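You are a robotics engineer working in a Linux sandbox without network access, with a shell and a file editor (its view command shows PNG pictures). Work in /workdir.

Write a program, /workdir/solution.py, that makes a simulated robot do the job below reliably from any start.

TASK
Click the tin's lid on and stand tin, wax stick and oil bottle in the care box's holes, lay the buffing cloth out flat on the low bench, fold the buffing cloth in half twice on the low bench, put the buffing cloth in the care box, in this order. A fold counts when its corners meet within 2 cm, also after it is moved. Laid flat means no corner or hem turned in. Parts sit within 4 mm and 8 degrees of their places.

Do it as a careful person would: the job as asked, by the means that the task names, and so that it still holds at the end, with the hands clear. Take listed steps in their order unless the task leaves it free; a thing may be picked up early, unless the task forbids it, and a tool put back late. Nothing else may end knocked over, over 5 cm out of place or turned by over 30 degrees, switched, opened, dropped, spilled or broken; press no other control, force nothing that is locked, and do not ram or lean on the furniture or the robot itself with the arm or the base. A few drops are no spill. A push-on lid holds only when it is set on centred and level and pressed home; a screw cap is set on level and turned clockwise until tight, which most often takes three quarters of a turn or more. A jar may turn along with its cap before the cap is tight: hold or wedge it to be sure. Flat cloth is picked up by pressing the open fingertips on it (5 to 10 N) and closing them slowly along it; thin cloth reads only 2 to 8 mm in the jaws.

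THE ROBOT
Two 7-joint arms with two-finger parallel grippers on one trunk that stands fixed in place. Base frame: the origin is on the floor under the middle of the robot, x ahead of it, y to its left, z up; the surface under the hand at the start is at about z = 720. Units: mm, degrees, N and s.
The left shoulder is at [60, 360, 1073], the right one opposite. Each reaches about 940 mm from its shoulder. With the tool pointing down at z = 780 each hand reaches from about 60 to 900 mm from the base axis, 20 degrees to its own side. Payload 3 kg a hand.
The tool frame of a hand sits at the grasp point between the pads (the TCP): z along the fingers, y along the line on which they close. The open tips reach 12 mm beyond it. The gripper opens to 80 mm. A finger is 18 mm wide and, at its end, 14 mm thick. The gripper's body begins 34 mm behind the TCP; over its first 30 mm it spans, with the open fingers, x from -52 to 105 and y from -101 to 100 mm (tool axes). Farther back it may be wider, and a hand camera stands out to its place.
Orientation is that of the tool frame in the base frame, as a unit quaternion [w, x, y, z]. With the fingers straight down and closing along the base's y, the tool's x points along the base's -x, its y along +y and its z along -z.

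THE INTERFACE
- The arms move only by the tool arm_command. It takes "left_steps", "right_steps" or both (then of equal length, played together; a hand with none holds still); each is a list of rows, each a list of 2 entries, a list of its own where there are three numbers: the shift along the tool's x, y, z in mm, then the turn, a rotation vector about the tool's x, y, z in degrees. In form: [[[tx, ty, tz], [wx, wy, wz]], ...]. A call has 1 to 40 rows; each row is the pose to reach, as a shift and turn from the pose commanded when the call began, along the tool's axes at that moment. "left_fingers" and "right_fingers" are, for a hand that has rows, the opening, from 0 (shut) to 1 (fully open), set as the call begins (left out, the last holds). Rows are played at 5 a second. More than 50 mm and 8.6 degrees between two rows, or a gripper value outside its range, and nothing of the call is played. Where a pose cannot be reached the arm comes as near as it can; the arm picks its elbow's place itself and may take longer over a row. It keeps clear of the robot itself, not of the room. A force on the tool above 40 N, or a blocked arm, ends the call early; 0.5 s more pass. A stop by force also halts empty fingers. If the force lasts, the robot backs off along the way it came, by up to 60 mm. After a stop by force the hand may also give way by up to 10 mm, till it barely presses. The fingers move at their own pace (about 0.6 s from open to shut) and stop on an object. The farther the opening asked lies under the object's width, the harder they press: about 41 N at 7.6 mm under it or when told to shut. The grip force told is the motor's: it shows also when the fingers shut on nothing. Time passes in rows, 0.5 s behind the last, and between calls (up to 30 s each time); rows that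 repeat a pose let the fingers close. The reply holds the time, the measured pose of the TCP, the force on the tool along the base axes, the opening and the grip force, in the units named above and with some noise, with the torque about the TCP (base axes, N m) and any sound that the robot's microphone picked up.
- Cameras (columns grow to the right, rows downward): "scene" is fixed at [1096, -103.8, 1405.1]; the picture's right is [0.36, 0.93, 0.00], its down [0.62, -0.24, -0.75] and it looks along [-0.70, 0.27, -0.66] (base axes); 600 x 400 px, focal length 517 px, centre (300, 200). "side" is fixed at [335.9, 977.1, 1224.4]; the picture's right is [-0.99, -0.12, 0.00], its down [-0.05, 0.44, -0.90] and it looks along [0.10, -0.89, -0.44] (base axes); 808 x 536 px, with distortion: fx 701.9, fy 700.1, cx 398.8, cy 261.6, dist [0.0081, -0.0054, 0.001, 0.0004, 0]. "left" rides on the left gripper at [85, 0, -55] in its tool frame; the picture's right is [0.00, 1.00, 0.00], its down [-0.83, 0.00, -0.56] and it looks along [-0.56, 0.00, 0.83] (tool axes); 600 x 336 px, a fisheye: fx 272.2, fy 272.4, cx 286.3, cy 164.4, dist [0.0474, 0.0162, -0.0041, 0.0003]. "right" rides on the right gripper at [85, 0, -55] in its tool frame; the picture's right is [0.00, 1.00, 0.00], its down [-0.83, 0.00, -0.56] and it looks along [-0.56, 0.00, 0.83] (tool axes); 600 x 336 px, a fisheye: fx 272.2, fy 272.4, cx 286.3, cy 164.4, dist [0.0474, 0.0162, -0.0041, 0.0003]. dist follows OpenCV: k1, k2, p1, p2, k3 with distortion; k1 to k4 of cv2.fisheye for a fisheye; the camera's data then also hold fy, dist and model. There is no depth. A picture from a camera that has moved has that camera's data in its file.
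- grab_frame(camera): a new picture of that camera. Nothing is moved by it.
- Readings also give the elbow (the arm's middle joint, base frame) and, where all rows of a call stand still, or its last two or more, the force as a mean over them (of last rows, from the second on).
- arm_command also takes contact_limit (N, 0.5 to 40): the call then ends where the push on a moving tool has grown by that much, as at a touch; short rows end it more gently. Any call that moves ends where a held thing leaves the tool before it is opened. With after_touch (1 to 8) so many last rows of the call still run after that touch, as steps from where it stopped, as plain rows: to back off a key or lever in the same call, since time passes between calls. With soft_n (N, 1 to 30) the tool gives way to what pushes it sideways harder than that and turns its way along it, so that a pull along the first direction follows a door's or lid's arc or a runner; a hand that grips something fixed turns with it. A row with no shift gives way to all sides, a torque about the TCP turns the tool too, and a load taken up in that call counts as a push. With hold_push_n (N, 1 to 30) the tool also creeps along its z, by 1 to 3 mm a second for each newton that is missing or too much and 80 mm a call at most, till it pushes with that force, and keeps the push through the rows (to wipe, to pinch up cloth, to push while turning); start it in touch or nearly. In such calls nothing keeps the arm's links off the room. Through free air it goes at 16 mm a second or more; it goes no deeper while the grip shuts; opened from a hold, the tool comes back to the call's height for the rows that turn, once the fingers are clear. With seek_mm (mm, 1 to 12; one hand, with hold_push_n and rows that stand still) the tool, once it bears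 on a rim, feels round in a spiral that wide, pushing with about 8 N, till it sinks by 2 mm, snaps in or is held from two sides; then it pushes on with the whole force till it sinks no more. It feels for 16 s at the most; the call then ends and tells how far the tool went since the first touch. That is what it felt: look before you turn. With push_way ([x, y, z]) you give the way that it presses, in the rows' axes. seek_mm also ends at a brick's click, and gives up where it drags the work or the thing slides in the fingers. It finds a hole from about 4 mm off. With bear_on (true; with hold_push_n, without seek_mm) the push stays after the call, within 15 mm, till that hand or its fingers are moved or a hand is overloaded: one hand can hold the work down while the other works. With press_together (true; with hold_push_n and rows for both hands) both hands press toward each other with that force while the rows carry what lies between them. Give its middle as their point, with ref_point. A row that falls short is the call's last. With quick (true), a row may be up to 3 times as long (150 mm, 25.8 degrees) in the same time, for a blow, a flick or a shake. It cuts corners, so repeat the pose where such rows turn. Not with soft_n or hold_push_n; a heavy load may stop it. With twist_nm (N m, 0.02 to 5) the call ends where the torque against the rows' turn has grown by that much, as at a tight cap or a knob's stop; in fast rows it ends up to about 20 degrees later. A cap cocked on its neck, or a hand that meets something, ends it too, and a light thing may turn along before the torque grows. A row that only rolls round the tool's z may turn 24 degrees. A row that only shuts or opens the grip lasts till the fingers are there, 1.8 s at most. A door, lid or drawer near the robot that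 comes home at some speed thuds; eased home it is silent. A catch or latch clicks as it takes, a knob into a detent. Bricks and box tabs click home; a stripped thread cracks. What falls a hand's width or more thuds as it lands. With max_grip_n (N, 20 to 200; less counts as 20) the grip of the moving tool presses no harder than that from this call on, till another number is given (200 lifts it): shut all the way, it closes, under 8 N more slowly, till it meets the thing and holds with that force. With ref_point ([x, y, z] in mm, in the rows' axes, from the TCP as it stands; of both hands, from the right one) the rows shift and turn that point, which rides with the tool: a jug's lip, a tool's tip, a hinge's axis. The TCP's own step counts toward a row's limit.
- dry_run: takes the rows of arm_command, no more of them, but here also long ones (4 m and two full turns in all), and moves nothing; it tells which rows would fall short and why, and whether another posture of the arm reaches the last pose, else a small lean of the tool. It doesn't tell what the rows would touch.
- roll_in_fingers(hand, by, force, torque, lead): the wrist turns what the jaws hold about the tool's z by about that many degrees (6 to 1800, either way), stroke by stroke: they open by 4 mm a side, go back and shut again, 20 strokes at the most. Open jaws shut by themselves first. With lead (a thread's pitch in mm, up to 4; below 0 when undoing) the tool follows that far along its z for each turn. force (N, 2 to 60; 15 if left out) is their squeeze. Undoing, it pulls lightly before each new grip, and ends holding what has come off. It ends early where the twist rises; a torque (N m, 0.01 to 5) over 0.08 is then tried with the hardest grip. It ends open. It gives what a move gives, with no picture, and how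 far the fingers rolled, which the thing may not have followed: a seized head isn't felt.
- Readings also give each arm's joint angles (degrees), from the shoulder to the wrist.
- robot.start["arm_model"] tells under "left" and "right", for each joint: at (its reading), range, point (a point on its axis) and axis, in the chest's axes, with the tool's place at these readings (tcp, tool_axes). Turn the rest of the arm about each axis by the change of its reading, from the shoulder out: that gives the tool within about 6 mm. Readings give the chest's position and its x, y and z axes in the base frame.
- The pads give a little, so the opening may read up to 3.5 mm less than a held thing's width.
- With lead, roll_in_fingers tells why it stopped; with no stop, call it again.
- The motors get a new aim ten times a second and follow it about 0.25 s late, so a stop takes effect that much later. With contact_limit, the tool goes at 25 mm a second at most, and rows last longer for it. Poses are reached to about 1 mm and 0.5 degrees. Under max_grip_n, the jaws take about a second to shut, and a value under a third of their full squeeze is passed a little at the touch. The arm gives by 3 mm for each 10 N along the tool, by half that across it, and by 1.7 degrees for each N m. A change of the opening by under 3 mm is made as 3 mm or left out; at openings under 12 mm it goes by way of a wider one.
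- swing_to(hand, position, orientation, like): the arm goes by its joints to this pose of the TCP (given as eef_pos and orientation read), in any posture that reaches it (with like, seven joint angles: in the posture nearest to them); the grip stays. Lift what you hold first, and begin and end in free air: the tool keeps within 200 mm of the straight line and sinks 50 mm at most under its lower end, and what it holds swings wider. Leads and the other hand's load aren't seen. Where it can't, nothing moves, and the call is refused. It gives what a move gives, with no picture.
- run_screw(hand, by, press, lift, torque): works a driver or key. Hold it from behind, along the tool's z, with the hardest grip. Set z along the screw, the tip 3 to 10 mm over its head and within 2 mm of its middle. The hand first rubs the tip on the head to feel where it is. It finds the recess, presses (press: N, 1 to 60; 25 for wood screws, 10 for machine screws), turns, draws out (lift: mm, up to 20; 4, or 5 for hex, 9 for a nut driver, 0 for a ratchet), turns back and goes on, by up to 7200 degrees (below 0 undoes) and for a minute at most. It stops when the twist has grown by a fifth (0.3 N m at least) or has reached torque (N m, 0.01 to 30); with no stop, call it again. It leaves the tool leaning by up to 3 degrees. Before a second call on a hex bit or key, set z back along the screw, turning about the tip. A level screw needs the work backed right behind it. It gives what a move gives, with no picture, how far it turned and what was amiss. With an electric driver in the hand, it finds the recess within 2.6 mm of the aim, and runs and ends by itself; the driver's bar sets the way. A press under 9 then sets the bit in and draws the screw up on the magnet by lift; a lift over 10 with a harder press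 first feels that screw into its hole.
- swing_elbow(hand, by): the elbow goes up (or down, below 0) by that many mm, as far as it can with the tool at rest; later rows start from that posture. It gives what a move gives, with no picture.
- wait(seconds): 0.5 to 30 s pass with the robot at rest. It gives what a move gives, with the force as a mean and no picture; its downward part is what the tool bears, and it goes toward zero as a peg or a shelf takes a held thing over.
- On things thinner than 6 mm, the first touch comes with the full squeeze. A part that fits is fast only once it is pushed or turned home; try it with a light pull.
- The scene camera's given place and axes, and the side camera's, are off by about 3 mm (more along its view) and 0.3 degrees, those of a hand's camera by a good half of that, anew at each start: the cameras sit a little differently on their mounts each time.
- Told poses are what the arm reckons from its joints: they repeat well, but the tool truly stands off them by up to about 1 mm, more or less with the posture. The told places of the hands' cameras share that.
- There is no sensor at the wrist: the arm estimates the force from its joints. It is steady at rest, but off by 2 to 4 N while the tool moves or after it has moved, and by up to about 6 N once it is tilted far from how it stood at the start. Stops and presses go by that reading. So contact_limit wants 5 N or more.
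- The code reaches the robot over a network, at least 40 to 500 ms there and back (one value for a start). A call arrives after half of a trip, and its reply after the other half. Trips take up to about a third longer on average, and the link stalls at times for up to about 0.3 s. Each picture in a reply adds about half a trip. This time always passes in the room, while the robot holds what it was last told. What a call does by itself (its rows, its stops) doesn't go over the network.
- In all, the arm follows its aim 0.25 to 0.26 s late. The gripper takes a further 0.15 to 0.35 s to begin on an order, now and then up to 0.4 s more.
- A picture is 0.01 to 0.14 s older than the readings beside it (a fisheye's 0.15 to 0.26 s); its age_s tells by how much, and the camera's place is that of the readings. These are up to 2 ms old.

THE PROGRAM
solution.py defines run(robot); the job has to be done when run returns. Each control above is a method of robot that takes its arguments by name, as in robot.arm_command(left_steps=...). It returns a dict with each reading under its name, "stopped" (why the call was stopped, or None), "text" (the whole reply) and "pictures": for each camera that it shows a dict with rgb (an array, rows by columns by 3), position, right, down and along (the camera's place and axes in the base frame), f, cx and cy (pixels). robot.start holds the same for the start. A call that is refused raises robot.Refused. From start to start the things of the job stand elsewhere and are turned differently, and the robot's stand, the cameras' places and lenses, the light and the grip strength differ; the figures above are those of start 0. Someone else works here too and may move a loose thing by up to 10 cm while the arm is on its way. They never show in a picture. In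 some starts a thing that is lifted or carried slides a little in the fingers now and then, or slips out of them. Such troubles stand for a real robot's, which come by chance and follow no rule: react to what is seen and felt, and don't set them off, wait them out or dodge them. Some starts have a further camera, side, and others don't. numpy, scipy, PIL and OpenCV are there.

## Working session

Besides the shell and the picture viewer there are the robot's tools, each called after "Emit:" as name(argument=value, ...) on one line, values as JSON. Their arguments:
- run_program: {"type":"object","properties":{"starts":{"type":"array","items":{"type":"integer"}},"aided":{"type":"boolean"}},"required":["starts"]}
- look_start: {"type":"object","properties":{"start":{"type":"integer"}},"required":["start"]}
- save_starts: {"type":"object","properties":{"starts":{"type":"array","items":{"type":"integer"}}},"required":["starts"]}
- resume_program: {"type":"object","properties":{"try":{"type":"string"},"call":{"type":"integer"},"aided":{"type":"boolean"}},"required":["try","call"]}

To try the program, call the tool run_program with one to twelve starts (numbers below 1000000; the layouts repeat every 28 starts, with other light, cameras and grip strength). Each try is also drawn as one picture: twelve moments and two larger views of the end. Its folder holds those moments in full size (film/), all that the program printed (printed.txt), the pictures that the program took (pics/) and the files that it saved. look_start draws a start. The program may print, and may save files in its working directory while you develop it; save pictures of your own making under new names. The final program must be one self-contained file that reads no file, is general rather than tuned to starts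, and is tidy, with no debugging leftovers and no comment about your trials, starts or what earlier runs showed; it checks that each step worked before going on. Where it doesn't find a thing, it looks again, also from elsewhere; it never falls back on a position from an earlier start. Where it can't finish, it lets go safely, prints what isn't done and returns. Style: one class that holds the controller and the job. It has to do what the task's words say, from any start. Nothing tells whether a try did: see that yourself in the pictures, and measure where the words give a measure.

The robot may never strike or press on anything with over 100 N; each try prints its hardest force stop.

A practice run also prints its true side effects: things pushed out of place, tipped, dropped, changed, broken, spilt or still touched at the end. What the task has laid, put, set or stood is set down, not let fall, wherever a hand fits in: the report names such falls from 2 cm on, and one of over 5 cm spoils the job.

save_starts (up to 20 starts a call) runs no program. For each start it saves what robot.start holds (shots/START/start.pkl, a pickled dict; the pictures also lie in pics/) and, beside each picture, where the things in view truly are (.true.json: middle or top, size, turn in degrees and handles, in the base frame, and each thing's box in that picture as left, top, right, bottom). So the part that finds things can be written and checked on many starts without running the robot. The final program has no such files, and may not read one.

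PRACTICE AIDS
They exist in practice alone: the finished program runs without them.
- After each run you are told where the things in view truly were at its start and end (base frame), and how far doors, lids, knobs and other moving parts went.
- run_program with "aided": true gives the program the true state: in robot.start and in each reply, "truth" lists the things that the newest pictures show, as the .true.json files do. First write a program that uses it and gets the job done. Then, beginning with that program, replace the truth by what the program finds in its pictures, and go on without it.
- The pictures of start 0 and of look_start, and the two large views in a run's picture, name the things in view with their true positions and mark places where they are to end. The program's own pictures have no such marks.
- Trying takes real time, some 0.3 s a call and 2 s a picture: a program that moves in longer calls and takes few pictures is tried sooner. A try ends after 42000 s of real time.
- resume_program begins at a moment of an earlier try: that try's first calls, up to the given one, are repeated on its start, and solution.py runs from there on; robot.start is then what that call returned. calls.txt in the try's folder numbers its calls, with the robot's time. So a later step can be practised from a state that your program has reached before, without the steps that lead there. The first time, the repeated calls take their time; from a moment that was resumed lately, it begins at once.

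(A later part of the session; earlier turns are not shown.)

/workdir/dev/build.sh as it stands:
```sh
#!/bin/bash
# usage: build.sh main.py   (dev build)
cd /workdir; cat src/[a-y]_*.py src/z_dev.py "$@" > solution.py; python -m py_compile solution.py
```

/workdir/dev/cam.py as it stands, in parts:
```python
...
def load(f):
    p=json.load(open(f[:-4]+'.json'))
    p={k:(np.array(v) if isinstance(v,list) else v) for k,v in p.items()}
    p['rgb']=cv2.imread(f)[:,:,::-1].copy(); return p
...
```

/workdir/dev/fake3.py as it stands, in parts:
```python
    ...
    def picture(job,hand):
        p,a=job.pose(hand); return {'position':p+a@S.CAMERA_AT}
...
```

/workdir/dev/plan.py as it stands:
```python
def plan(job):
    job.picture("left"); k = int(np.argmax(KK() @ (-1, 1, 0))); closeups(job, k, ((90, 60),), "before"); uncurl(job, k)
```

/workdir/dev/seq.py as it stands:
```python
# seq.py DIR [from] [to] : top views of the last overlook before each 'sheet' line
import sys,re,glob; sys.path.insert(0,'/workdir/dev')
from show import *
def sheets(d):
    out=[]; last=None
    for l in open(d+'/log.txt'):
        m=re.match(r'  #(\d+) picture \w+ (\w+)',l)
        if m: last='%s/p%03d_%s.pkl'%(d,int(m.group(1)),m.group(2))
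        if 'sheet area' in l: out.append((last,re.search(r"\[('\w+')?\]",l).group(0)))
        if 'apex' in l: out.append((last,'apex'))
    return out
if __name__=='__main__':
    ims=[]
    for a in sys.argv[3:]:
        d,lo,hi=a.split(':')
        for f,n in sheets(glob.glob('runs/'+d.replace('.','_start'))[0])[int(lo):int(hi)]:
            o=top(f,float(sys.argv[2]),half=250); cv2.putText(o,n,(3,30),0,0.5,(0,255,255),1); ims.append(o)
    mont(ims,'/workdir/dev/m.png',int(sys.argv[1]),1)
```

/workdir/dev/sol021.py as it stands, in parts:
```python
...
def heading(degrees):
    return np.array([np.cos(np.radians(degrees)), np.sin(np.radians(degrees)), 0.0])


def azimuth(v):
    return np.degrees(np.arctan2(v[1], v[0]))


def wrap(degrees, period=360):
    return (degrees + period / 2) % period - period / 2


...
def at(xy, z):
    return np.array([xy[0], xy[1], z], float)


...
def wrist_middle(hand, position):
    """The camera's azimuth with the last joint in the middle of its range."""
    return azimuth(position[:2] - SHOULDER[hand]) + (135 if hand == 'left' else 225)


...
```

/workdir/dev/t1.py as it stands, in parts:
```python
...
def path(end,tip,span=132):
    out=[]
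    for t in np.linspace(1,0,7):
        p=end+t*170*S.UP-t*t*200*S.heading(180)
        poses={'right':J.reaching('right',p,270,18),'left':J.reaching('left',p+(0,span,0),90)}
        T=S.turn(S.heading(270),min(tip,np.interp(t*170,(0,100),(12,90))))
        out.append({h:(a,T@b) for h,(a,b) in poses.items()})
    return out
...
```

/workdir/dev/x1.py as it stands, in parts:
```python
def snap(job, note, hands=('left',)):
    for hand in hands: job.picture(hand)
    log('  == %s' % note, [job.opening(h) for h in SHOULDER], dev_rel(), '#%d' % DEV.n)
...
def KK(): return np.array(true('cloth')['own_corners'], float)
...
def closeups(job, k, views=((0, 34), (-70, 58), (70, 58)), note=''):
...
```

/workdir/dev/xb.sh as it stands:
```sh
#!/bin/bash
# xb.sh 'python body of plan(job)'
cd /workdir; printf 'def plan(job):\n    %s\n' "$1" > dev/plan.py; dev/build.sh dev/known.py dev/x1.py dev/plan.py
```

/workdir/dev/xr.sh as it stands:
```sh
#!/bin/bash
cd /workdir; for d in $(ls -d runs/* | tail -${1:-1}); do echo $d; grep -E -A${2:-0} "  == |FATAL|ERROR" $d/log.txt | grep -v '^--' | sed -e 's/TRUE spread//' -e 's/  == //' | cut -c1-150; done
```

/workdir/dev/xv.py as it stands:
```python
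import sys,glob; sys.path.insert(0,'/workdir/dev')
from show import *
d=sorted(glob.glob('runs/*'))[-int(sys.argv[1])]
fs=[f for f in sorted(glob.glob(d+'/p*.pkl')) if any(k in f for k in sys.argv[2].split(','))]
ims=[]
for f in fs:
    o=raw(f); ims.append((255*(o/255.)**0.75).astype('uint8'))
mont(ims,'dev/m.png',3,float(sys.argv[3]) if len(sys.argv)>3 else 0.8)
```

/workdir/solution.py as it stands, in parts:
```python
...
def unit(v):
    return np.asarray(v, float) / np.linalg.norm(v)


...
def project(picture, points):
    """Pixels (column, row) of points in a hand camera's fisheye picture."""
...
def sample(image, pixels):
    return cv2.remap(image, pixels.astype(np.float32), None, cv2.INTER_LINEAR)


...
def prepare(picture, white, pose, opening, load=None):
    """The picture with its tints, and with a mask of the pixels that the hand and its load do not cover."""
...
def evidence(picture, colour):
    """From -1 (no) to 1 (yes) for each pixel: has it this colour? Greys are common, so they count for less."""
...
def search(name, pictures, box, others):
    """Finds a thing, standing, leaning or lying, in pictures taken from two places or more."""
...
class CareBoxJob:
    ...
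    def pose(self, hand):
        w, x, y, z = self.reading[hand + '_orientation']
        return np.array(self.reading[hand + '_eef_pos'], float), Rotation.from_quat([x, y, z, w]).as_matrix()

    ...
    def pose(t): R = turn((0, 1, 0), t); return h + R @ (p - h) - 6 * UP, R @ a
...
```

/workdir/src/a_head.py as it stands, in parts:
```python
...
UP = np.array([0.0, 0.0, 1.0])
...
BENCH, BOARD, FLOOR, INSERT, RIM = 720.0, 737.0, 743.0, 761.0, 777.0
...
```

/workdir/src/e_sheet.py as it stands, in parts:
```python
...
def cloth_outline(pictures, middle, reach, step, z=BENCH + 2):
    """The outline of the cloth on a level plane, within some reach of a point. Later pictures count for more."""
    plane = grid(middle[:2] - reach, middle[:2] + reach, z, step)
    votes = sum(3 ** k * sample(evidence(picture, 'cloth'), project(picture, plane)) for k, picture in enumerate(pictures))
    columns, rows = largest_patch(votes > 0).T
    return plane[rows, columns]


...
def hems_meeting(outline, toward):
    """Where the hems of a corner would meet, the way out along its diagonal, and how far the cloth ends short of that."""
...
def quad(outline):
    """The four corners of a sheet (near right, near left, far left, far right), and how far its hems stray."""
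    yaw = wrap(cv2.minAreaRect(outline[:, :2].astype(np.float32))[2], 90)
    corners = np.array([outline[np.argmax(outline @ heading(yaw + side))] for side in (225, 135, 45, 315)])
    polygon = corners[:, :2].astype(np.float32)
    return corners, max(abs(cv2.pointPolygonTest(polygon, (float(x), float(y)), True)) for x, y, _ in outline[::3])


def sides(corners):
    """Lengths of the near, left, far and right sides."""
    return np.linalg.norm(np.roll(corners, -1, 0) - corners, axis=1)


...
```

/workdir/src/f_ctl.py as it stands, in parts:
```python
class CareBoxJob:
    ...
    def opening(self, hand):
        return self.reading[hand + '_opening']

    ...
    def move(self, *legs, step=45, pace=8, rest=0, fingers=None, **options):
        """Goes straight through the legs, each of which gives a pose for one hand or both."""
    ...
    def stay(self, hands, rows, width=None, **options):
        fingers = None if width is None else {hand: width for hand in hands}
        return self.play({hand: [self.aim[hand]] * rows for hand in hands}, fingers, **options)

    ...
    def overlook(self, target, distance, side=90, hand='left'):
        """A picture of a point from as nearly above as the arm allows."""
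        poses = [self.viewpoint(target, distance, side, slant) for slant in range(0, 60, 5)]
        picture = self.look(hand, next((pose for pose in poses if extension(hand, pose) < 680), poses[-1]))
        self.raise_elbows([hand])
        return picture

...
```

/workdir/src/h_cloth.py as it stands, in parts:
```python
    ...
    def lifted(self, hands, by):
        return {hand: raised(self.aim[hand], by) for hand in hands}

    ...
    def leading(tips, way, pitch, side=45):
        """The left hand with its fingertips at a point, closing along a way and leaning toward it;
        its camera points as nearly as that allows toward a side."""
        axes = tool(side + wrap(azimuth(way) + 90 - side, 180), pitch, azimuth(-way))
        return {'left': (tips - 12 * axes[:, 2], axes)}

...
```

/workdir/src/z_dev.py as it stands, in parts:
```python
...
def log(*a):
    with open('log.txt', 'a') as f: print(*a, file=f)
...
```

View /workdir/dev/m.png

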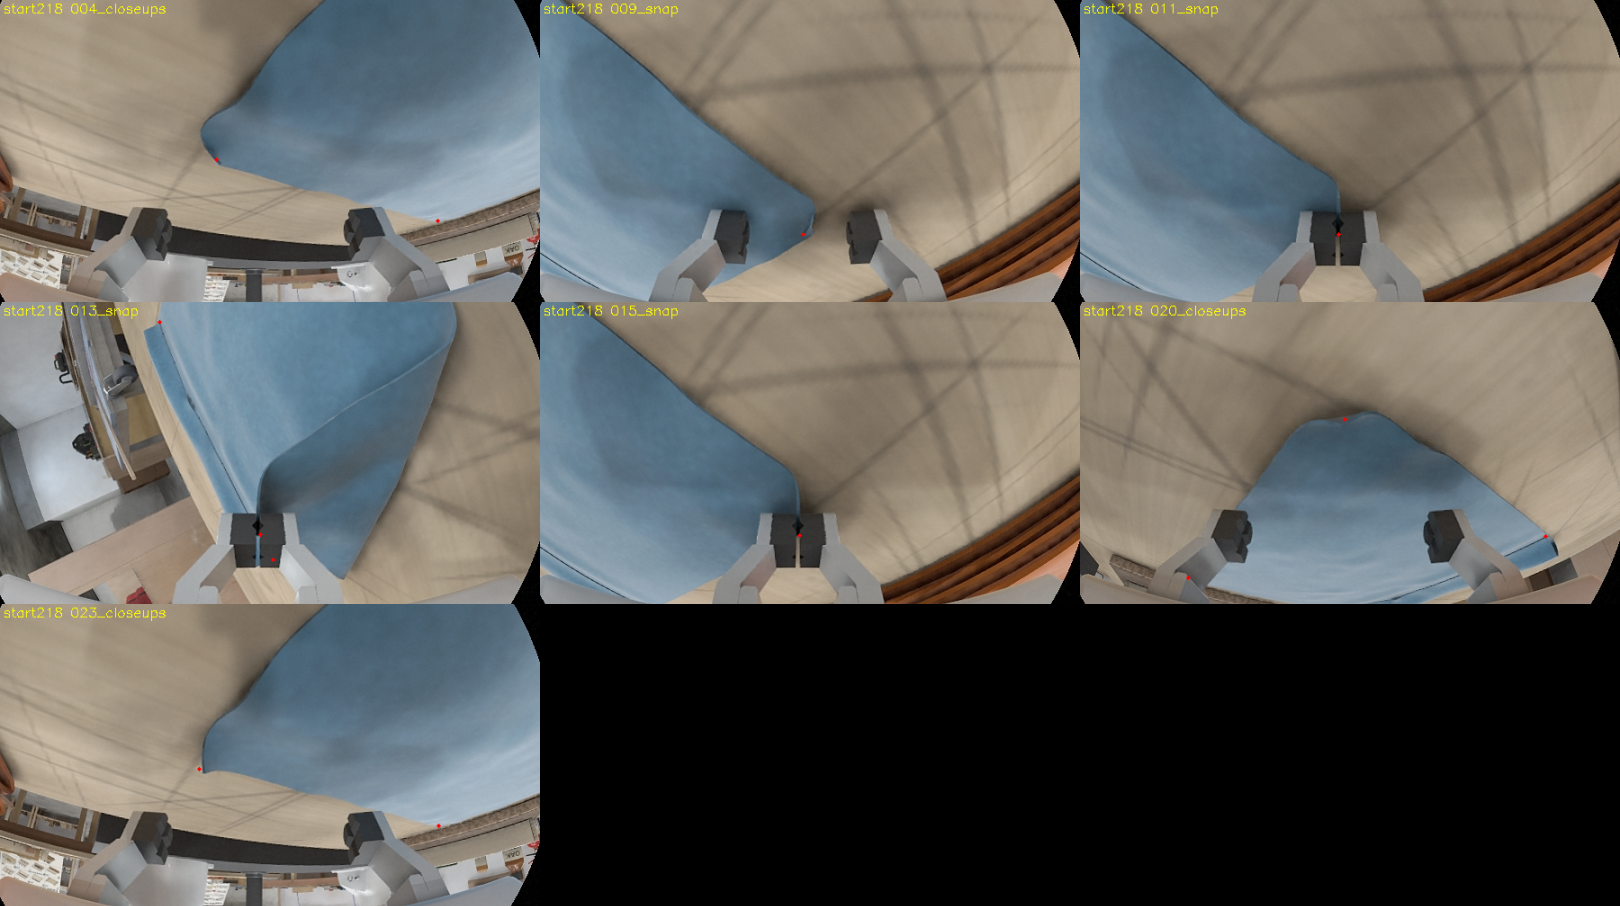

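```bash
cd /workdir; cat >> dev/x1.py <<'EOF'
def uncurl(job, k, hover=4, inward=110, high=60, pitch=30, W=44, at_=14, drop=40, back=14, lean=0):
    job.picture('left'); K = KK(); toward = azimuth(K[k] - K[k - 2])
    tip = hems_meeting(cloth_outline([job.overlook(at(K[k] - 35 * heading(toward), BENCH + 2), 230, 135)], K[k], 150, 1), toward)
    log('  == tip', tip.point.round(), tip.out.round(2), 'short %.0f' % tip.short, K[k])
    u = tip.out; hinge = at(tip.point - at_ * u, BENCH); side = wrist_middle('left', hinge)
    side += wrap(azimuth(u) + 90 - side, 180)
    job.move(job.leading(hinge + 50 * UP, u, 0, side), job.leading(hinge + hover * UP, u, 0, side), step=20, rest=1, fingers={'left': W})
    job.stay(['left'], 3, 0); log('  == shut', job.opening('left'))
    job.move(job.leading(hinge + 50 * UP - 20 * u, u, 0, side), job.leading(hinge + high * UP - inward * u, u, pitch, side), step=20, rest=1); snap(job, 'bent')
    job.move(job.leading(hinge + 60 * UP - 35 * u, u, lean, side), job.leading(hinge + drop * UP - back * u, u, lean, side), step=15, rest=1); snap(job, 'back')
    job.stay(['left'], 3, 70); snap(job, 'open'); job.move(job.lifted(['left'], 50))
    closeups(job, k, ((90, 60),), 'after'); log('  == off', (KK()[k] - tip.point).round())
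EOF
dev/xb.sh 'job.picture("left"); k = int(np.argmax(KK() @ (-1, 1, 0))); uncurl(job, k)'
```

```text
(no output)
```

Emit:
resume_program(try="022_start218", call=248, aided=true)

```text
start 218: the program ran to its end; ended at 495 s after 16 calls; force stops 0; side effects: none; picture: runs/056_start218/film.png
truly, at the start (base frame, mm): polish tin middle [300.0, 46.0, 748.0], turned -30.0 degrees; wax stick middle [495.0, 38.0, 768.0], turned -82.0 degrees; oil bottle middle [550.0, 38.0, 783.0], turned -90.0 degrees; polish lid middle [438.0, 38.0, 743.0], turned -90.0 degrees; buffing cloth middle [521.0, 255.0, 736.0], its own corners [[509.0, 401.0, 723.0], [531.0, 249.0, 721.0], [625.0, 105.0, 721.0], [460.0, 233.0, 722.0]], 29% lying open; low bench top [582.0, 240.0, 720.0], turned -90.0 degrees; care box top [450.0, -219.0, 743.0], turned -90.0 degrees; care box middle [450.0, -180.0, 757.0], turned -90.0 degrees; care kit board middle [450.0, -130.0, 735.0], turned -90.0 degrees
truly, at the end (base frame, mm): polish tin middle [387.0, -63.0, 760.0], turned -158.0 degrees; wax stick middle [460.0, -64.0, 774.0], turned -90.0 degrees; oil bottle middle [522.0, -64.0, 789.0], turned -90.0 degrees; polish lid middle [387.0, -63.0, 775.0], turned -112.0 degrees; buffing cloth middle [598.0, 295.0, 722.0], its own corners [[431.0, 116.0, 721.0], [685.0, 127.0, 723.0], [690.0, 471.0, 723.0], [429.0, 468.0, 722.0]], 85% lying open; low bench top [582.0, 240.0, 720.0], turned -90.0 degrees; care box top [450.0, -219.0, 743.0], turned -90.0 degrees; folded orange t-shirt middle [476.0, 703.0, 729.0], turned -91.0 degrees; care box middle [450.0, -180.0, 757.0], turned -90.0 degrees; folded orange t-shirt middle [470.0, 711.0, 749.0],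 turned -89.0 degrees; care kit board middle [450.0, -130.0, 735.0], turned -90.0 degrees; vent leaflet middle [669.0, 350.0, 463.0], turned -90.0 degrees; orange t-shirt middle [774.0, 719.0, 763.0], its own corners (two of the hem, then the upper outer ends) [[684.0, 695.0, 723.0], [780.0, 730.0, 722.0], [687.0, 609.0, 729.0], [707.0, 776.0, 721.0]], the middle of its top edge [877.0, 688.0, 722.0], 12% lying open
```

```bash
cd /workdir; dev/xr.sh 1; python dev/xv.py 1 closeups,snap 0.7
```

```text
runs/056_start218
tip [428. 468. 722.] [-0.71  0.7   0.  ] short 11 [440. 458. 730.]
shut 1.4
bent [1.4, 60.2]  439 / 439 [[0, 0, 1], [254, 11, 3], [259, 355, 3], [84, 268, 65]] top 785 #8
back [1.4, 60.2]  439 / 439 [[0, 0, 1], [254, 11, 3], [259, 355, 3], [18, 332, 46]] top 766 #10
open [70.6, 60.2]  439 / 439 [[0, 0, 1], [254, 11, 3], [259, 355, 3], [-2, 352, 2]] top 744 #12
corner after [-7.  8.  1.] TRUE open 0.85 top 744 sides [254, 344, 261, 352] diag [439, 426] z [1, 3, 3, 2] #16
off [ 1. -0.  0.]
```

View /workdir/dev/m.png

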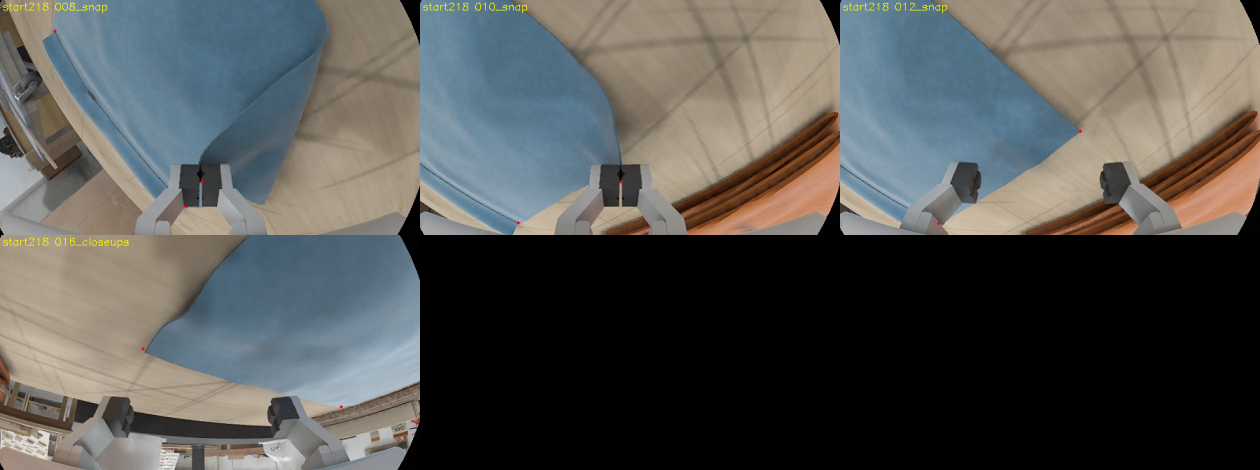

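```bash
cd /workdir
cat > dev/calib.py <<'EOF'
import sys,glob,re; sys.path.insert(0,'/workdir/dev'); sys.path.insert(0,'/workdir')
from seq import *
import solution as S
S.log=lambda *a:None
def prep(D):
    L=D['last']; w,x,y,z=L['left_orientation']; pose=(np.array(L['left_eef_pos']),S.Rotation.from_quat([x,y,z,w]).as_matrix())
    return S.prepare(D['pic'],D['white'],pose,L['left_opening'],None),pose
if __name__=='__main__':
  for d in sorted(sum((glob.glob(f'runs/{r}_*') for r in sys.argv[1:]),[])):
    L=open(d+'/log.txt').read().split('\n')
    for i,l in enumerate(L):
        if '== grip' not in l: continue
        n=[re.match(r'  #(\d+) picture',x) for x in L[i-3:i]]; n=[m for m in n if m]
        if not n: continue
        f=glob.glob(f'{d}/p{int(n[-1].group(1)):03d}_*.pkl')[0]; D=pickle.load(open(f,'rb')); pic,pose=prep(D)
        prev=[re.search(r'at \[\s*(\S+)\s+(\S+)\s+(\S+?)\]',x) for x in L[:i] if 'hold_p' in x]
        p=np.array([float(v) for v in prev[-1].groups()]); tips=pose[0]+12*pose[1][:,2]; inward=S.unit(S.at(tips-p,0)); along=np.cross(inward,S.UP)
        out=[]
        for back in (20,14,8,2,-6,-14):
            pts=np.array([S.at(p-back*inward+a*along,723) for a in range(-30,31,3)])
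            e=S.sample(S.evidence(pic,'cloth'),S.project(pic,pts[None]))[0]; out.append('%2d/%2d'%((e>0).sum(),(e<0).sum()))
        print(d[5:8],os.path.basename(f)[1:4],'moved',(tips-p).round(),out,l[5:95])
EOF
python dev/calib.py 035 036 037 038 039 040 041 043 044 046 047 | cut -c1-200
```

```text
035 009 moved [44.  1. 41.] [' 0/21', ' 0/21', ' 0/21', ' 0/21', ' 0/21', ' 0/21'] grip 2 2.5 TRUE spread 291 / 295 [[0, 0, 53], [-5, -8, 52], [280, -8, 1], [286, 2, 3]] top
035 037 moved [-46.   2.  46.] ['21/ 0', '21/ 0', '21/ 0', '21/ 0', '21/ 0', '21/ 0'] grip 4 4.0 TRUE spread 57 / 111 [[0, 0, 98], [-4, -8, 96], [52, 5, 1], [27, -19, 59]] top 
036 011 moved [58.  2. 36.] [' 0/21', ' 0/21', ' 0/21', ' 0/21', ' 0/21', ' 0/21'] grip 2 2.5 TRUE spread 266 / 267 [[0, 0, 17], [-15, 4, 33], [244, 11, 1], [250, 21, 3]] to
036 048 moved [-59.  -2.  45.] ['21/ 0', '21/ 0', '21/ 0', '21/ 0', '21/ 0', '21/ 0'] grip 4 4.0 TRUE spread 139 / 144 [[0, 0, 44], [-5, 0, 41], [129, 36, 1], [84, 23, 81]] top
037 011 moved [51. -0. 37.] [' 0/21', ' 0/21', ' 0/21', ' 0/21', ' 0/21', ' 0/21'] grip 2 2.5 TRUE spread 280 / 281 [[0, 0, 16], [-18, 3, 31], [256, 10, 1], [261, 20, 3]] to
037 040 moved [-5. 50. 41.] [' 3/18', ' 6/15', ' 7/14', ' 8/13', '10/11', '11/10'] grip 4 3.2 TRUE spread 105 / 105 [[0, 0, 3], [-15, 28, 3], [35, 88, 1], [39, 97, 3]] top 7
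038 011 moved [51.  1. 36.] [' 0/21', ' 0/21', ' 0/21', ' 0/21', ' 0/21', ' 0/21'] grip 2 2.5 TRUE spread 271 / 272 [[0, 0, 25], [-14, 0, 35], [251, 7, 1], [256, 17, 3]] top
038 040 moved [-3. 49. 43.] [' 0/21', ' 0/21', ' 1/20', ' 4/17', ' 8/13', '13/ 8'] grip 4 9.7 TRUE spread 14 / 15 [[0, 0, 6], [-10, -8, 7], [-9, -11, 1], [-3, -1, 4]] top 79
039 011 moved [51.  2. 36.] [' 0/21', ' 0/21', ' 0/21', ' 0/21', ' 0/21', ' 0/21'] grip 2 2.5 TRUE spread 271 / 273 [[0, 0, 26], [-15, 1, 36], [249, 8, 1], [255, 18, 3]] top
039 040 moved [-2. 50. 43.] [' 0/21', ' 0/21', ' 0/21', ' 0/21', ' 5/16', '12/ 9'] grip 4 9.7 TRUE spread 13 / 14 [[0, 0, 5], [-10, -9, 7], [-9, -10, 1], [-3, 0, 3]] top 797
040 011 moved [-53.  -1.  36.] [' 0/21', ' 0/21', '10/11', '21/ 0', '21/ 0', '21/ 0'] grip 2 1.8 TRUE spread 350 / 350 [[0, 0, 3], [1, -9, 1], [350, -7, 1], [258, -36, 5]] top 
046 014 moved [-3. 50. 43.] [' 7/14', '10/11', '13/ 8', '16/ 5', '20/ 1', '21/ 0'] grip 4 5.8 TRUE spread 15 / 15 [[0, 0, 5], [-11, -10, 7], [-9, -10, 1], [-3, 0, 4]] top 80
047 013 moved [-5. 49. 43.] [' 3/18', ' 9/12', '13/ 8', '17/ 4', '21/ 0', '21/ 0'] grip [6.8, 24.1] TRUE spread 16 / 16 [[0, 0, 5], [-11, -11, 7], [-10, -10, 1], [-4, 0, 3]]
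```

```bash
cd /workdir; cat > dev/calib2.py <<'EOF'
from calib import *
rows=[]
for d in sorted(sum((glob.glob(f'runs/{r}_*') for r in sys.argv[1:]),[])):
    for f,n in sheets(d):
        D=pickle.load(open(f,'rb')); t=th(D,'buffing cloth')
        if not t or n=='apex' or t['lies_open']<0.975: continue
        pic,_=prep(D); K=np.array(t['own_corners'],float)
        o=S.cloth_outline([pic],K.mean(0),420,1); c,stray=S.quad(o); r=[]
        for p in c:
            h=S.hems_meeting(o,S.azimuth(p-c.mean(0))); k=K[np.argmin(np.linalg.norm(K-p,axis=1))]
            r.append('  none  ' if h is None else '%2.0f/%2.0f z%-2d'%(h.short,(h.point-k)@h.out,k[2]-720))
        print(d[5:8],d[-3:],os.path.basename(f)[1:4],n[2:3],'%.2f'%t['lies_open'],S.sides(c).round().astype(int),'%2.0f'%stray,' | '.join(r))
EOF
python dev/calib2.py 022 | cut -c1-150 | awk 'NR%2==0' | head -50
```

```text
022 200 229 s 0.99 [351 346 346 347]  5  2/-2 z2  |  2/ 1 z9  |  2/-1 z3  |  5/ 1 z2 
022 202 356 s 0.99 [338 337 351 345] 17  1/-1 z1  | 20/17 z2  | -0/-1 z5  |  2/10 z16
022 202 487 s 0.99 [354 349 347 344]  8  4/ 4 z1  |  1/ 8 z15 | -1/-2 z5  |  9/13 z10
022 204 236 s 1.00 [355 352 344 354]  7  3/ 2 z1  | -0/-0 z4  |  4/ 1 z1  | -2/-3 z4 
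022 205 188 s 0.99 [351 346 345 345] 11  8/12 z-7 |  3/ 3 z-1 |  6/ 3 z1  |  1/-3 z1 
022 205 317 s 0.98 [350 343 347 352]  6  3/-0 z1  |  3/ 4 z5  |  3/ 0 z3  |  2/-0 z8 
022 207 187 s 1.00 [353 351 349 353]  6  2/-0 z1  |  4/ 0 z1  |  2/ 1 z1  | -1/-1 z2 
022 209 316 s 0.99 [350 349 345 349]  7  0/-4 z1  |  3/ 2 z1  |  5/ 4 z2  | -1/-4 z6 
022 209 511 s 0.98 [352 348 343 352]  6  1/-3 z1  |  0/-1 z2  |  4/ 3 z2  | -8/-11 z4 
022 213 315 s 1.00 [350 347 341 351]  6  2/-0 z1  |  2/-4 z1  |  7/ 3 z3  |  1/ 2 z10
022 213 454 s 1.00 [349 349 341 350]  6  2/-2 z1  | -0/-5 z2  |  4/ 0 z4  | -3/-3 z9 
022 216 521 s 0.99 [351 341 339 346]  7 -2/-2 z2  |  2/-3 z1  |  5/ 2 z1  |  9/ 5 z7 
022 216 727 s 0.99 [343 344 338 343] 11  2/-5 z1  |  4/ 3 z2  | 10/19 z12 | -1/-6 z4 
022 218 213 s 1.00 [354 337 353 352] 13  5/ 3 z1  |  3/ 2 z1  | 10/21 z1  |  1/-3 z1 
022 218 551 s 1.00 [352 341 341 350] 13  3/ 2 z1  |  3/ 3 z1  | 13/16 z9  | -1/-4 z6 
022 222 520 s 0.98 [348 331 348 336] 13 -0/-5 z3  | 10/18 z1  |  1/-4 z1  | 10/21 z12
```

```bash
cd /workdir; sed -n 272,300p dev/x1.py | cut -c1-260; cat src/d_see.py | sed -n 1,75p
```

```text
def tp(job, variants, land=None):
    end, inward, along = np.array([700., 295, 726]), heading(180), heading(270)
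    for W, face, roll, N, hold in variants:
        job.move(job.leading(at(end + 65 * along + 8 * inward, BENCH + 135), inward, 0), rest=2, fingers={'left': 70})
        job.raise_elbows(['left'])
        outline = cloth_outline([job.picture('left')], end + 60 * along, 120, 1, BENCH + 6); K0 = KK()
        end = corner(outline, 45).point
        beside, inside = ((outline - end) @ np.array([along, inward]).T).T
        edge = inside[(abs(beside - hold) < 14) & (inside < 25)].min()
        point = at(end + hold * along + (edge + face + W / 2) * inward, BENCH + 8)
        log('  == variant', W, face, roll, N, hold, end.round(), 'edge %.0f' % edge, dev_abs())
        xpinch(job, job.leading(point, inward, -roll), W, N)
        job.move(job.leading(point + 20 * inward + 30 * UP, inward, 0), job.leading(point + 85 * inward + 75 * UP, inward, 0), step=20, rest=1); snap(job, 'big')
        if KK()[:, 2].min() > 728: break
        job.move(job.leading(point + 20 * inward + 30 * UP, inward, 0), job.leading(point + 4 * UP + DEV.back * inward, inward, 0), step=15)
        job.let_go(['left'], 60)
    else: return snap(job, 'gave up')
    way, goal = job.box.axes[:, 0], job.in_box(84 - face - W / 2, -40, FLOOR + 14)
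    start = point + 130 * inward
    job.move(job.leading(start + 170 * UP, way, 0), job.leading(at(start, 1020), way, 0), job.leading(at(goal - 215 * way, 1020), way, 0), step=35, rest=2)
    job.raise_elbows(['left']); snap(job, 'hanging')
    land(job, goal, way, W)
    job.move(job.lifted(['left'], 70), step=20); snap(job, 'released')
    middle = job.in_box(0, -40, FLOOR + 4)
    corners, stray = quad(cloth_outline([job.overlook(middle - (0, 30, 0), 327)], middle, 320, 1, middle[2]))
    log('  == boxed', sides(corners).round(), 'stray %.0f' % stray, dev_rel(), dev_abs())
def land1(job, goal, way, W):
    job.move(*(job.leading(goal + above * UP - before * way, way, 0) for above, before in ((180, 215), (130, 215), (115, 130), (80, 80), (45, 25), (25, -8), (0, 0))), step=20, rest=1)
    snap(job, 'laid'); job.stay(['left'], 2, W); snap(job, 'opened')


def tint(rgb):
    """log(red / green) and log(blue / green) of each pixel."""
    logs = np.log(cv2.GaussianBlur(rgb.astype(np.float32), (0, 0), 0.6) + 6)
    return logs[..., [0, 2]] - logs[..., 1:2]


def bench_tint(picture):
    """The tint of the bench's wood in this camera: the commonest warm one among the light pixels on the bench."""
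    pixels = project(picture, grid((350, -300), (900, 700), BENCH, 8))
    tints, light = sample(tint(picture['rgb']), pixels), sample(picture['rgb'], pixels).mean(2)
    seen = (light > 0) & (pixels[..., 1] < 220)
    tints = tints[seen & (light >= np.median(light[seen]))]
    warm = tints[tints[:, 0] - tints[:, 1] >= np.median(tints[:, 0] - tints[:, 1])]
    return np.median(warm, 0)


def prepare(picture, white, pose, opening, load=None):
    """The picture with its tints, and with a mask of the pixels that the hand and its load do not cover."""
    clear = np.zeros(picture['rgb'].shape[:2], np.float32)
    clear[2:-25, 2:-2] = 1
    covers = [[(x, side * (opening / 2 + y), z) for x in (-10, 10)
               for y, z in ((0, 12), (13, 12), (0, -8), (28, -22), (28, -34), (12, -34))] for side in (-1, 1)]
    for points in covers + ([outside(load.name, load)] if load else []):
        hull = cv2.convexHull(project(picture, np.array(points) @ pose[1].T + pose[0]).round().astype(np.int32))
        cv2.fillConvexPoly(clear, hull, 0)
        cv2.polylines(clear, [hull], True, 0, 13)
    return dict(picture, clear=clear, tint=tint(picture['rgb']) - white)


def evidence(picture, colour):
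    """From -1 (no) to 1 (yes) for each pixel: has it this colour? Greys are common, so they count for less."""
    if colour not in picture:
        u, v = picture['tint'][..., 0], picture['tint'][..., 1]
        if colour in ('grey', 'mirror'):
            doubt = np.clip(-0.5 * (u + 0.025), -0.012, 0.012) if colour == 'grey' else 0
            margin = np.minimum(0.24 - np.hypot(u + 0.07, v - 0.07), doubt)
        else:
            hue, tolerance, least = COLOURS[colour]
            saturation = np.hypot(u, v)
            off = np.abs(wrap(np.degrees(np.arctan2(v, u)) - hue))
            margin = np.minimum(saturation - least, np.radians(tolerance - off) * saturation)
        picture[colour] = (np.clip(margin / 0.04, -1, 1) * picture['clear']).astype(np.float32)
    return picture[colour]


@lru_cache(maxsize=None)
def surface(name, step):
    """Points on a thing, about its middle, with their normals (as long as their areas) and colours."""
    points, normals, colours = [], [], []
    r0, z0 = 0, 0
    for r1, z1, colour in PROFILES[name]:
        rings = int(np.ceil(np.hypot(r1 - r0, z1 - z0) / step))
        for t in (np.arange(rings) + 0.5) / rings:
            r, z = r0 + t * (r1 - r0), z0 + t * (z1 - z0)
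            count = 4 * int(np.ceil(r * 1.8 / step))
            for k in np.arange(count) + 0.5:
                if name == 'stick':
                    side, along = divmod(4 * k / count, 1)
                    out = heading(90 * side)
                    point, girth = r * (out + (2 * along - 1) * heading(90 * side + 90)), 8 * r
                else:
                    out = heading(360 * k / count)
                    point, girth = r * out, 2 * np.pi * r
                points.append(point + (z - height(name) / 2) * UP)
                normals.append(((z1 - z0) * out + (r0 - r1) * UP) * girth / count / rings)
                colours.append(colour)
        r0, z0 = r1, z1
    return np.array(points, np.float32), np.array(normals, np.float32), np.array(colours)


def height(name):
    return PROFILES[name][-1][1]
```

```bash
cd /workdir; for s in 196 222; do echo == $s; grep -E "ERROR|FATAL|survey|confirm|^box|left the tool" runs/022_start$s/log.txt | grep -v picture | head -34 | cut -c1-135; done; sed -n 75,249p src/d_see.py | grep -n "^def "
```

```text
== 196
box [500.4 -79.3   0. ] -0.2 camera [ 0.3 -0.3] contrast 0.85
    survey lid [488.7 137.8 742.7] tilt 0 az -1 match 0.88 err [ 0.7 -0.2 -0.3] true tilt 0
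    survey bottle [601.7 137.6 783.6] tilt 0 az 89 match 0.17 err [ 1.7 -0.4  0.6] true tilt 0
    survey open tin [377.8 172.3 752.4] tilt 0 az -18 match 0.43 err [-0.2  0.3 -1.6] true tilt 0
    survey stick [546.3 137.7 768.6] tilt 0 az 8 match 0.27 err [ 1.3 -0.3  0.6] true tilt 0
    confirm open tin [379.6 172.4 754. ] tilt 0 az -1 match 0.59 err [1.6 0.4 0. ] true tilt 0
    survey open tin [718.2  70.3 735.7] tilt 0 az -174 match 0.48 err [ 1.2  0.3 -1.3] true tilt 0
    confirm lid [489.2 138.2 743. ] tilt 0 az -6 match 0.97 err [1.2 0.2 0. ] true tilt 0
    confirm open tin [717.9  70.1 737. ] tilt 0 az -178 match 0.60 err [0.9 0.1 0. ] true tilt 0
    confirm tin [437.1  35.8 762. ] tilt 0 az 8 match 0.97 err [ 1.1 -0.2  2. ] true tilt 0
    confirm stick [545.4 138.2 768. ] tilt 0 az 9 match 0.45 err [0.4 0.2 0. ] true tilt 0
  #77 l t=134.8 rt=355 n=12  at [545. 139. 886.] err [ 34.3 102.2  41.4] 9.2 F [-1. -0.  0.] op 0.0 J [14, 14, 10, 131, -4, 35, -144] s
ERROR stopped in row 4 (left hand): the held thing left the tool; the commanded pose is now the measured one
box [500.6 -79.3   0. ] -0.2 camera [0.1 0. ] contrast 0.85
    survey stick [562.1 109.5 746.8] tilt 91 az -72 match 0.35 err [ 2.1 -0.5 -0.2] true tilt 90
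    survey stick [561.  110.  746.7] tilt 89 az -74 match 0.39 err [ 1.  -0.  -0.3] true tilt 90
    survey stick [560.8 110.  746.9] tilt 90 az -74 match 0.38 err [ 0.8 -0.  -0.1] true tilt 90
ERROR no hand can get at the stick
box [500.6 -79.3   0. ] -0.2 camera [0.1 0. ] contrast 0.85
    survey stick [562.5 109.6 746.5] tilt 91 az -72 match 0.35 err [ 2.5 -0.4 -0.5] true tilt 90
    survey stick [561.2 110.  746.7] tilt 88 az -74 match 0.40 err [ 1.2  0.  -0.3] true tilt 90
    survey stick [561.  110.1 747. ] tilt 90 az -74 match 0.40 err [ 1.   0.1 -0. ] true tilt 90
ERROR no hand can get at the stick
box [500.5 -79.2   0. ] -0.2 camera [-0.  0.] contrast 0.86
    survey stick [562.  109.5 747.1] tilt 92 az -72 match 0.34 err [ 2.  -0.5  0.1] true tilt 90
    survey stick [561.  110.1 746.8] tilt 89 az -74 match 0.39 err [ 1.   0.1 -0.2] true tilt 90
    survey stick [561.3 110.1 747. ] tilt 89 az -73 match 0.39 err [ 1.3  0.1 -0. ] true tilt 90
FATAL n
box [500.5 -79.3   0. ] -0.2 camera [0.1 0. ] contrast 0.86
ERROR no neighbouring corner came out
ERROR the cloth is no longer in its place
ERROR an arm fell short
ERROR no neighbouring corner came out
ERROR an arm fell short
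== 222
box [ 501.3 -130.4    0. ] 0.0 camera [ 1.3 -0.9] contrast 0.81
    survey lid [489.1  87.3 742.4] tilt 0 az 143 match 0.85 err [ 1.1 -0.7 -0.6] true tilt 0
    survey bottle [601.   87.4 783.2] tilt 0 az 99 match 0.06 err [ 1.  -0.6  0.2] true tilt 0
    survey open tin [386.7 107.6 750.3] tilt 0 az 130 match 0.36 err [ 0.7 -1.4 -3.7] true tilt 0
    survey stick [546.2  87.  768. ] tilt 0 az 8 match 0.31 err [ 1.2 -1.  -0. ] true tilt 0
    confirm open tin [388.1 109.1 754. ] tilt 0 az 139 match 0.49 err [2.1 0.1 0. ] true tilt 0
    survey open tin [721.3  70.2 733.1] tilt 0 az -93 match 0.42 err [ 2.3 -0.8 -3.9] true tilt 0
    confirm lid [488.8  87.6 743. ] tilt 0 az 130 match 0.88 err [ 0.8 -0.4  0. ] true tilt 0
    confirm open tin [720.7  69.2 737. ] tilt 0 az -106 match 0.50 err [ 1.7 -1.8  0. ] true tilt 0
    confirm tin [437.1 -16.  762. ] tilt 0 az -2 match 0.92 err [ 1.1 -1.   2. ] true tilt 0
    confirm stick [546.5  87.7 768. ] tilt 0 az 8 match 0.53 err [ 1.5 -0.3  0. ] true tilt 0
    confirm stick [511.2 -14.6 774. ] tilt 0 az 0 match 0.62 err [ 1.2 -0.6  0. ] true tilt 0
    survey bottle [735.6 126.1 736. ] tilt 94 az -34 match 0.11 err [ 2.6  0.1 -2. ] true tilt 90
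    survey bottle [735.4 125.4 734.8] tilt 96 az -35 match 0.29 err [ 2.4 -0.6 -3.2] true tilt 90
    survey bottle [735.2 125.4 734.7] tilt 96 az -35 match 0.29 err [ 2.2 -0.6 -3.3] true tilt 90
    confirm bottle [736.6 123.8 734.7] tilt 96 az -36 match 0.33 err [ 3.6 -2.2 -3.3] true tilt 90
ERROR the bottle is not in the fingers
box [ 501.  -130.3    0. ] 0.0 camera [0. 0.] contrast 0.80
    survey bottle [734.5 127.9 736.3] tilt 94 az -34 match 0.11 err [ 2.5 -0.1 -1.7] true tilt 90
    survey bottle [734.5 127.  735.3] tilt 96 az -36 match 0.29 err [ 2.5 -1.  -2.7] true tilt 90
    survey bottle [734.5 127.  734.9] tilt 96 az -36 match 0.29 err [ 2.5 -1.  -3.1] true tilt 90
    confirm bottle [736.1 125.7 734.9] tilt 96 az -36 match 0.34 err [ 4.1 -2.3 -3.1] true tilt 90
ERROR the bottle is not in the fingers
box [ 501.2 -130.4    0. ] 0.1 camera [0.1 0.1] contrast 0.81
    survey bottle [732.9 131.2 736.5] tilt 94 az -33 match 0.11 err [ 1.9 -0.8 -1.5] true tilt 90
    survey bottle [733.3 130.8 734.6] tilt 96 az -35 match 0.29 err [ 2.3 -1.2 -3.4] true tilt 90
    survey bottle [733.3 130.7 735.1] tilt 95 az -35 match 0.29 err [ 2.3 -1.3 -2.9] true tilt 90
    confirm bottle [734.6 129.3 735.1] tilt 95 az -36 match 0.33 err [ 3.6 -2.7 -2.9] true tilt 90
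ERROR the bottle is not in the fingers
box [ 501.1 -130.6    0. ] 0.1 camera [-0.1 -0. ] contrast 0.80
    survey bottle [729.8 134.1 736.5] tilt 94 az -33 match 0.11 err [ 2.8  0.1 -1.5] true tilt 90
    survey bottle [729.9 133.4 735.2] tilt 96 az -35 match 0.29 err [ 2.9 -0.6 -2.8] true tilt 90
    survey bottle [729.9 133.2 735. ] tilt 95 az -35 match 0.28 err [ 2.9 -0.8 -3. ] true tilt 90
    confirm bottle [731.3 131.9 735. ] tilt 95 az -36 match 0.33 err [ 4.3 -2.1 -3. ] true tilt 90
3:def radius(name):
7:def outside(name, pose, step=4):
11:def tilt(pose):
15:def terrain(box, points):
27:def squat(name):
31:def matcher(name, pictures, step, others=None, box=None, above=0):
69:def climb(rate, middle, axes, spread, rounds=14, count=50):
86:def search(name, pictures, box, others):
114:def shades(picture):
119:def spot_box(picture):
140:def box_edges():
154:def fit_box(pictures, box):
```

```bash
cd /workdir; for n in bottle stick "open tin" "tin" lid; do for k in survey confirm; do echo -n "$k $n: "; cat runs/0{15,21,22}_*/log.txt | grep -E "^    $k $n \[" | sed -E 's/.*match ([-0-9.]+).*/\1/' | sort -n | awk '{a[NR]=$1} END{print NR, a[1],a[2],a[3],a[4],a[5],"med",a[int(NR/2)]}'; done; done; grep -h "None" runs/0{15,21,22}_*/log.txt | grep survey | sort | uniq -c; sed -n 101,186p src/d_see.py
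```

```text
survey bottle: 51 0.06 0.09 0.10 0.11 0.11 med 0.15
confirm bottle: 71 0.24 0.25 0.25 0.25 0.27 med 0.36
survey stick: 91 0.15 0.17 0.18 0.18 0.18 med 0.34
confirm stick: 93 0.02 0.06 0.08 0.09 0.20 med 0.48
survey open tin: 82 0.29 0.30 0.32 0.35 0.35 med 0.43
confirm open tin: 69 -0.30 0.18 0.20 0.38 0.39 med 0.55
survey tin: 0      med 
confirm tin: 37 0.85 0.85 0.89 0.90 0.90 med 0.94
survey lid: 36 0.83 0.84 0.85 0.85 0.85 med 0.86
confirm lid: 37 0.80 0.81 0.85 0.87 0.88 med 0.93
      8     survey bottle None
def squat(name):
    return height(name) < 2 * radius(name)


def matcher(name, pictures, step, others=None, box=None, above=0):
    """A function that rates many poses of a thing at once: their scores, and those of a perfect match.
    What other things cover, or what is not above a height, does not count. With a box given, a pose must rest."""
    points, normals, colours = surface(name, step)
    kinds, kind = np.unique(colours, return_inverse=True)
    views = []
    for picture in pictures:
        covered = np.zeros_like(picture['clear'])
        for other, pose in (others or {}).items():
            hull = cv2.convexHull(project(picture, outside(other, pose)).round().astype(np.int32))
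            cv2.fillConvexPoly(covered, hull, 1)
            cv2.polylines(covered, [hull], True, 1, 3)
        images = [np.minimum(evidence(picture, k), 1 - 1.2 * covered) if box else evidence(picture, k) * (1 - covered)
                  for k in kinds]
        stack = np.vstack([cv2.GaussianBlur(image, (0, 0), 0.3 + 0.3 * step) for image in images])
        views.append((picture, stack, picture['clear'] * (1 - covered)))

    def rate(middles, axes):
        axes = axes.astype(np.float32).transpose(0, 2, 1)
        where, facing = points @ axes + middles[:, None].astype(np.float32), normals @ axes
        facing *= where[..., 2:] > above
        score, best = 0, 0
        for picture, stack, clear in views:
            rows, columns = clear.shape
            sight = picture['position'].astype(np.float32) - where
            distance = np.linalg.norm(picture['position'] - middles, axis=1, keepdims=True)
            area = np.maximum(np.einsum('ijk,ijk->ij', facing, sight), 0) * picture['f'] ** 2 / distance ** 3
            pixels = np.clip(project(picture, where), 0, (columns - 1, rows - 1)).astype(np.float32)
            best += (area * sample(clear, pixels)).sum(1)
            pixels[..., 1] += rows * kind
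            score += (area * sample(stack, pixels)).sum(1)
        if box:
            gaps = np.sort(where[:, ::3, 2] - terrain(box, where[:, ::3]), axis=1)
            score -= 0.02 * best * (np.clip(gaps[:, 0] - 5, 0, 20) + np.clip(-gaps[:, gaps.shape[1] // 12] - 4, 0, 20))
        return score, best
    return rate


def climb(rate, middle, axes, spread, rounds=14, count=50):
    """The best pose nearby; spread gives the mm along and the degrees about x, y and z that are searched."""
    random = np.random.default_rng(0)
    mean, covariance = np.zeros(6), np.eye(6)
    for _ in range(rounds):
        tries = random.multivariate_normal(mean, covariance, count)
        steps = tries * spread
        turns = Rotation.from_rotvec(steps[:, 3:], degrees=True).as_matrix()
        good = tries[np.argsort(-rate(middle + steps[:, :3], turns @ axes)[0])[:count // 5]]
        covariance = 0.4 * covariance + 0.6 * (good - mean).T @ (good - mean) / len(good)
        mean = good.mean(0)
    mean = mean * spread
    middle, axes = middle + mean[:3], Rotation.from_rotvec(mean[3:], degrees=True).as_matrix() @ axes
    score, best = (value[0] for value in rate(middle[None], axes[None]))
    return SimpleNamespace(middle=middle, axes=axes, score=score, match=score / max(best, 100))


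def search(name, pictures, box, others):
    """Finds a thing, standing, leaning or lying, in pictures taken from two places or more."""
    plane = grid(box.middle - (230, 230, 0), box.middle + (400, 650, 0), BOARD + 15, 3)
    peaks = []
    for colour in TELLTALES[name]:
        for picture in pictures[:2]:
            heat = np.maximum(sample(evidence(picture, colour), project(picture, plane)), 0)
            heat = cv2.GaussianBlur(heat, (0, 0), 3)
            spots = np.argwhere((heat == cv2.dilate(heat, np.ones((13, 13)))) & (heat > 0.15))
            peaks += [plane[i, j] for i, j in sorted(spots, key=lambda s: -heat[s[0], s[1]])[:10]]
    random = np.random.default_rng(0)
    rough, rate = matcher(name, pictures, 8, others, box), matcher(name, pictures, 4, others, box)
    found = []
    for lean in (0, 30, 90, 180) if squat(name) else (0, 90):
        guesses = []
        for peak in peaks:
            axes = Rotation.from_euler('ZY', [(a, lean) for a in random.uniform(0, 360, 150)], degrees=True).as_matrix()
            middles = peak + random.normal(0, 0.12 * height(name) + 6, (150, 3))
            middles[:, 2] = terrain(box, middles) + (radius(name) if lean == 90 else height(name) / 2)
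            score = rough(middles, axes)[0]
            guesses.append((score.max(), middles[score.argmax()], axes[score.argmax()]))
        for _, middle, axes in sorted(guesses, key=lambda guess: -guess[0])[:3]:
            pose = climb(rate, middle, axes, (6, 6, 4, 12, 12, 20) if lean % 180 else (6, 6, 4, 0, 0, 20))
            if lean == 0 or (tilt(pose) > 15 if squat(name) else 50 < tilt(pose) < 130):
                found.append((pose.score * (1.15 if lean == 0 else 1), pose))
    return max(found, key=lambda entry: entry[0], default=(0, None))[1]
```

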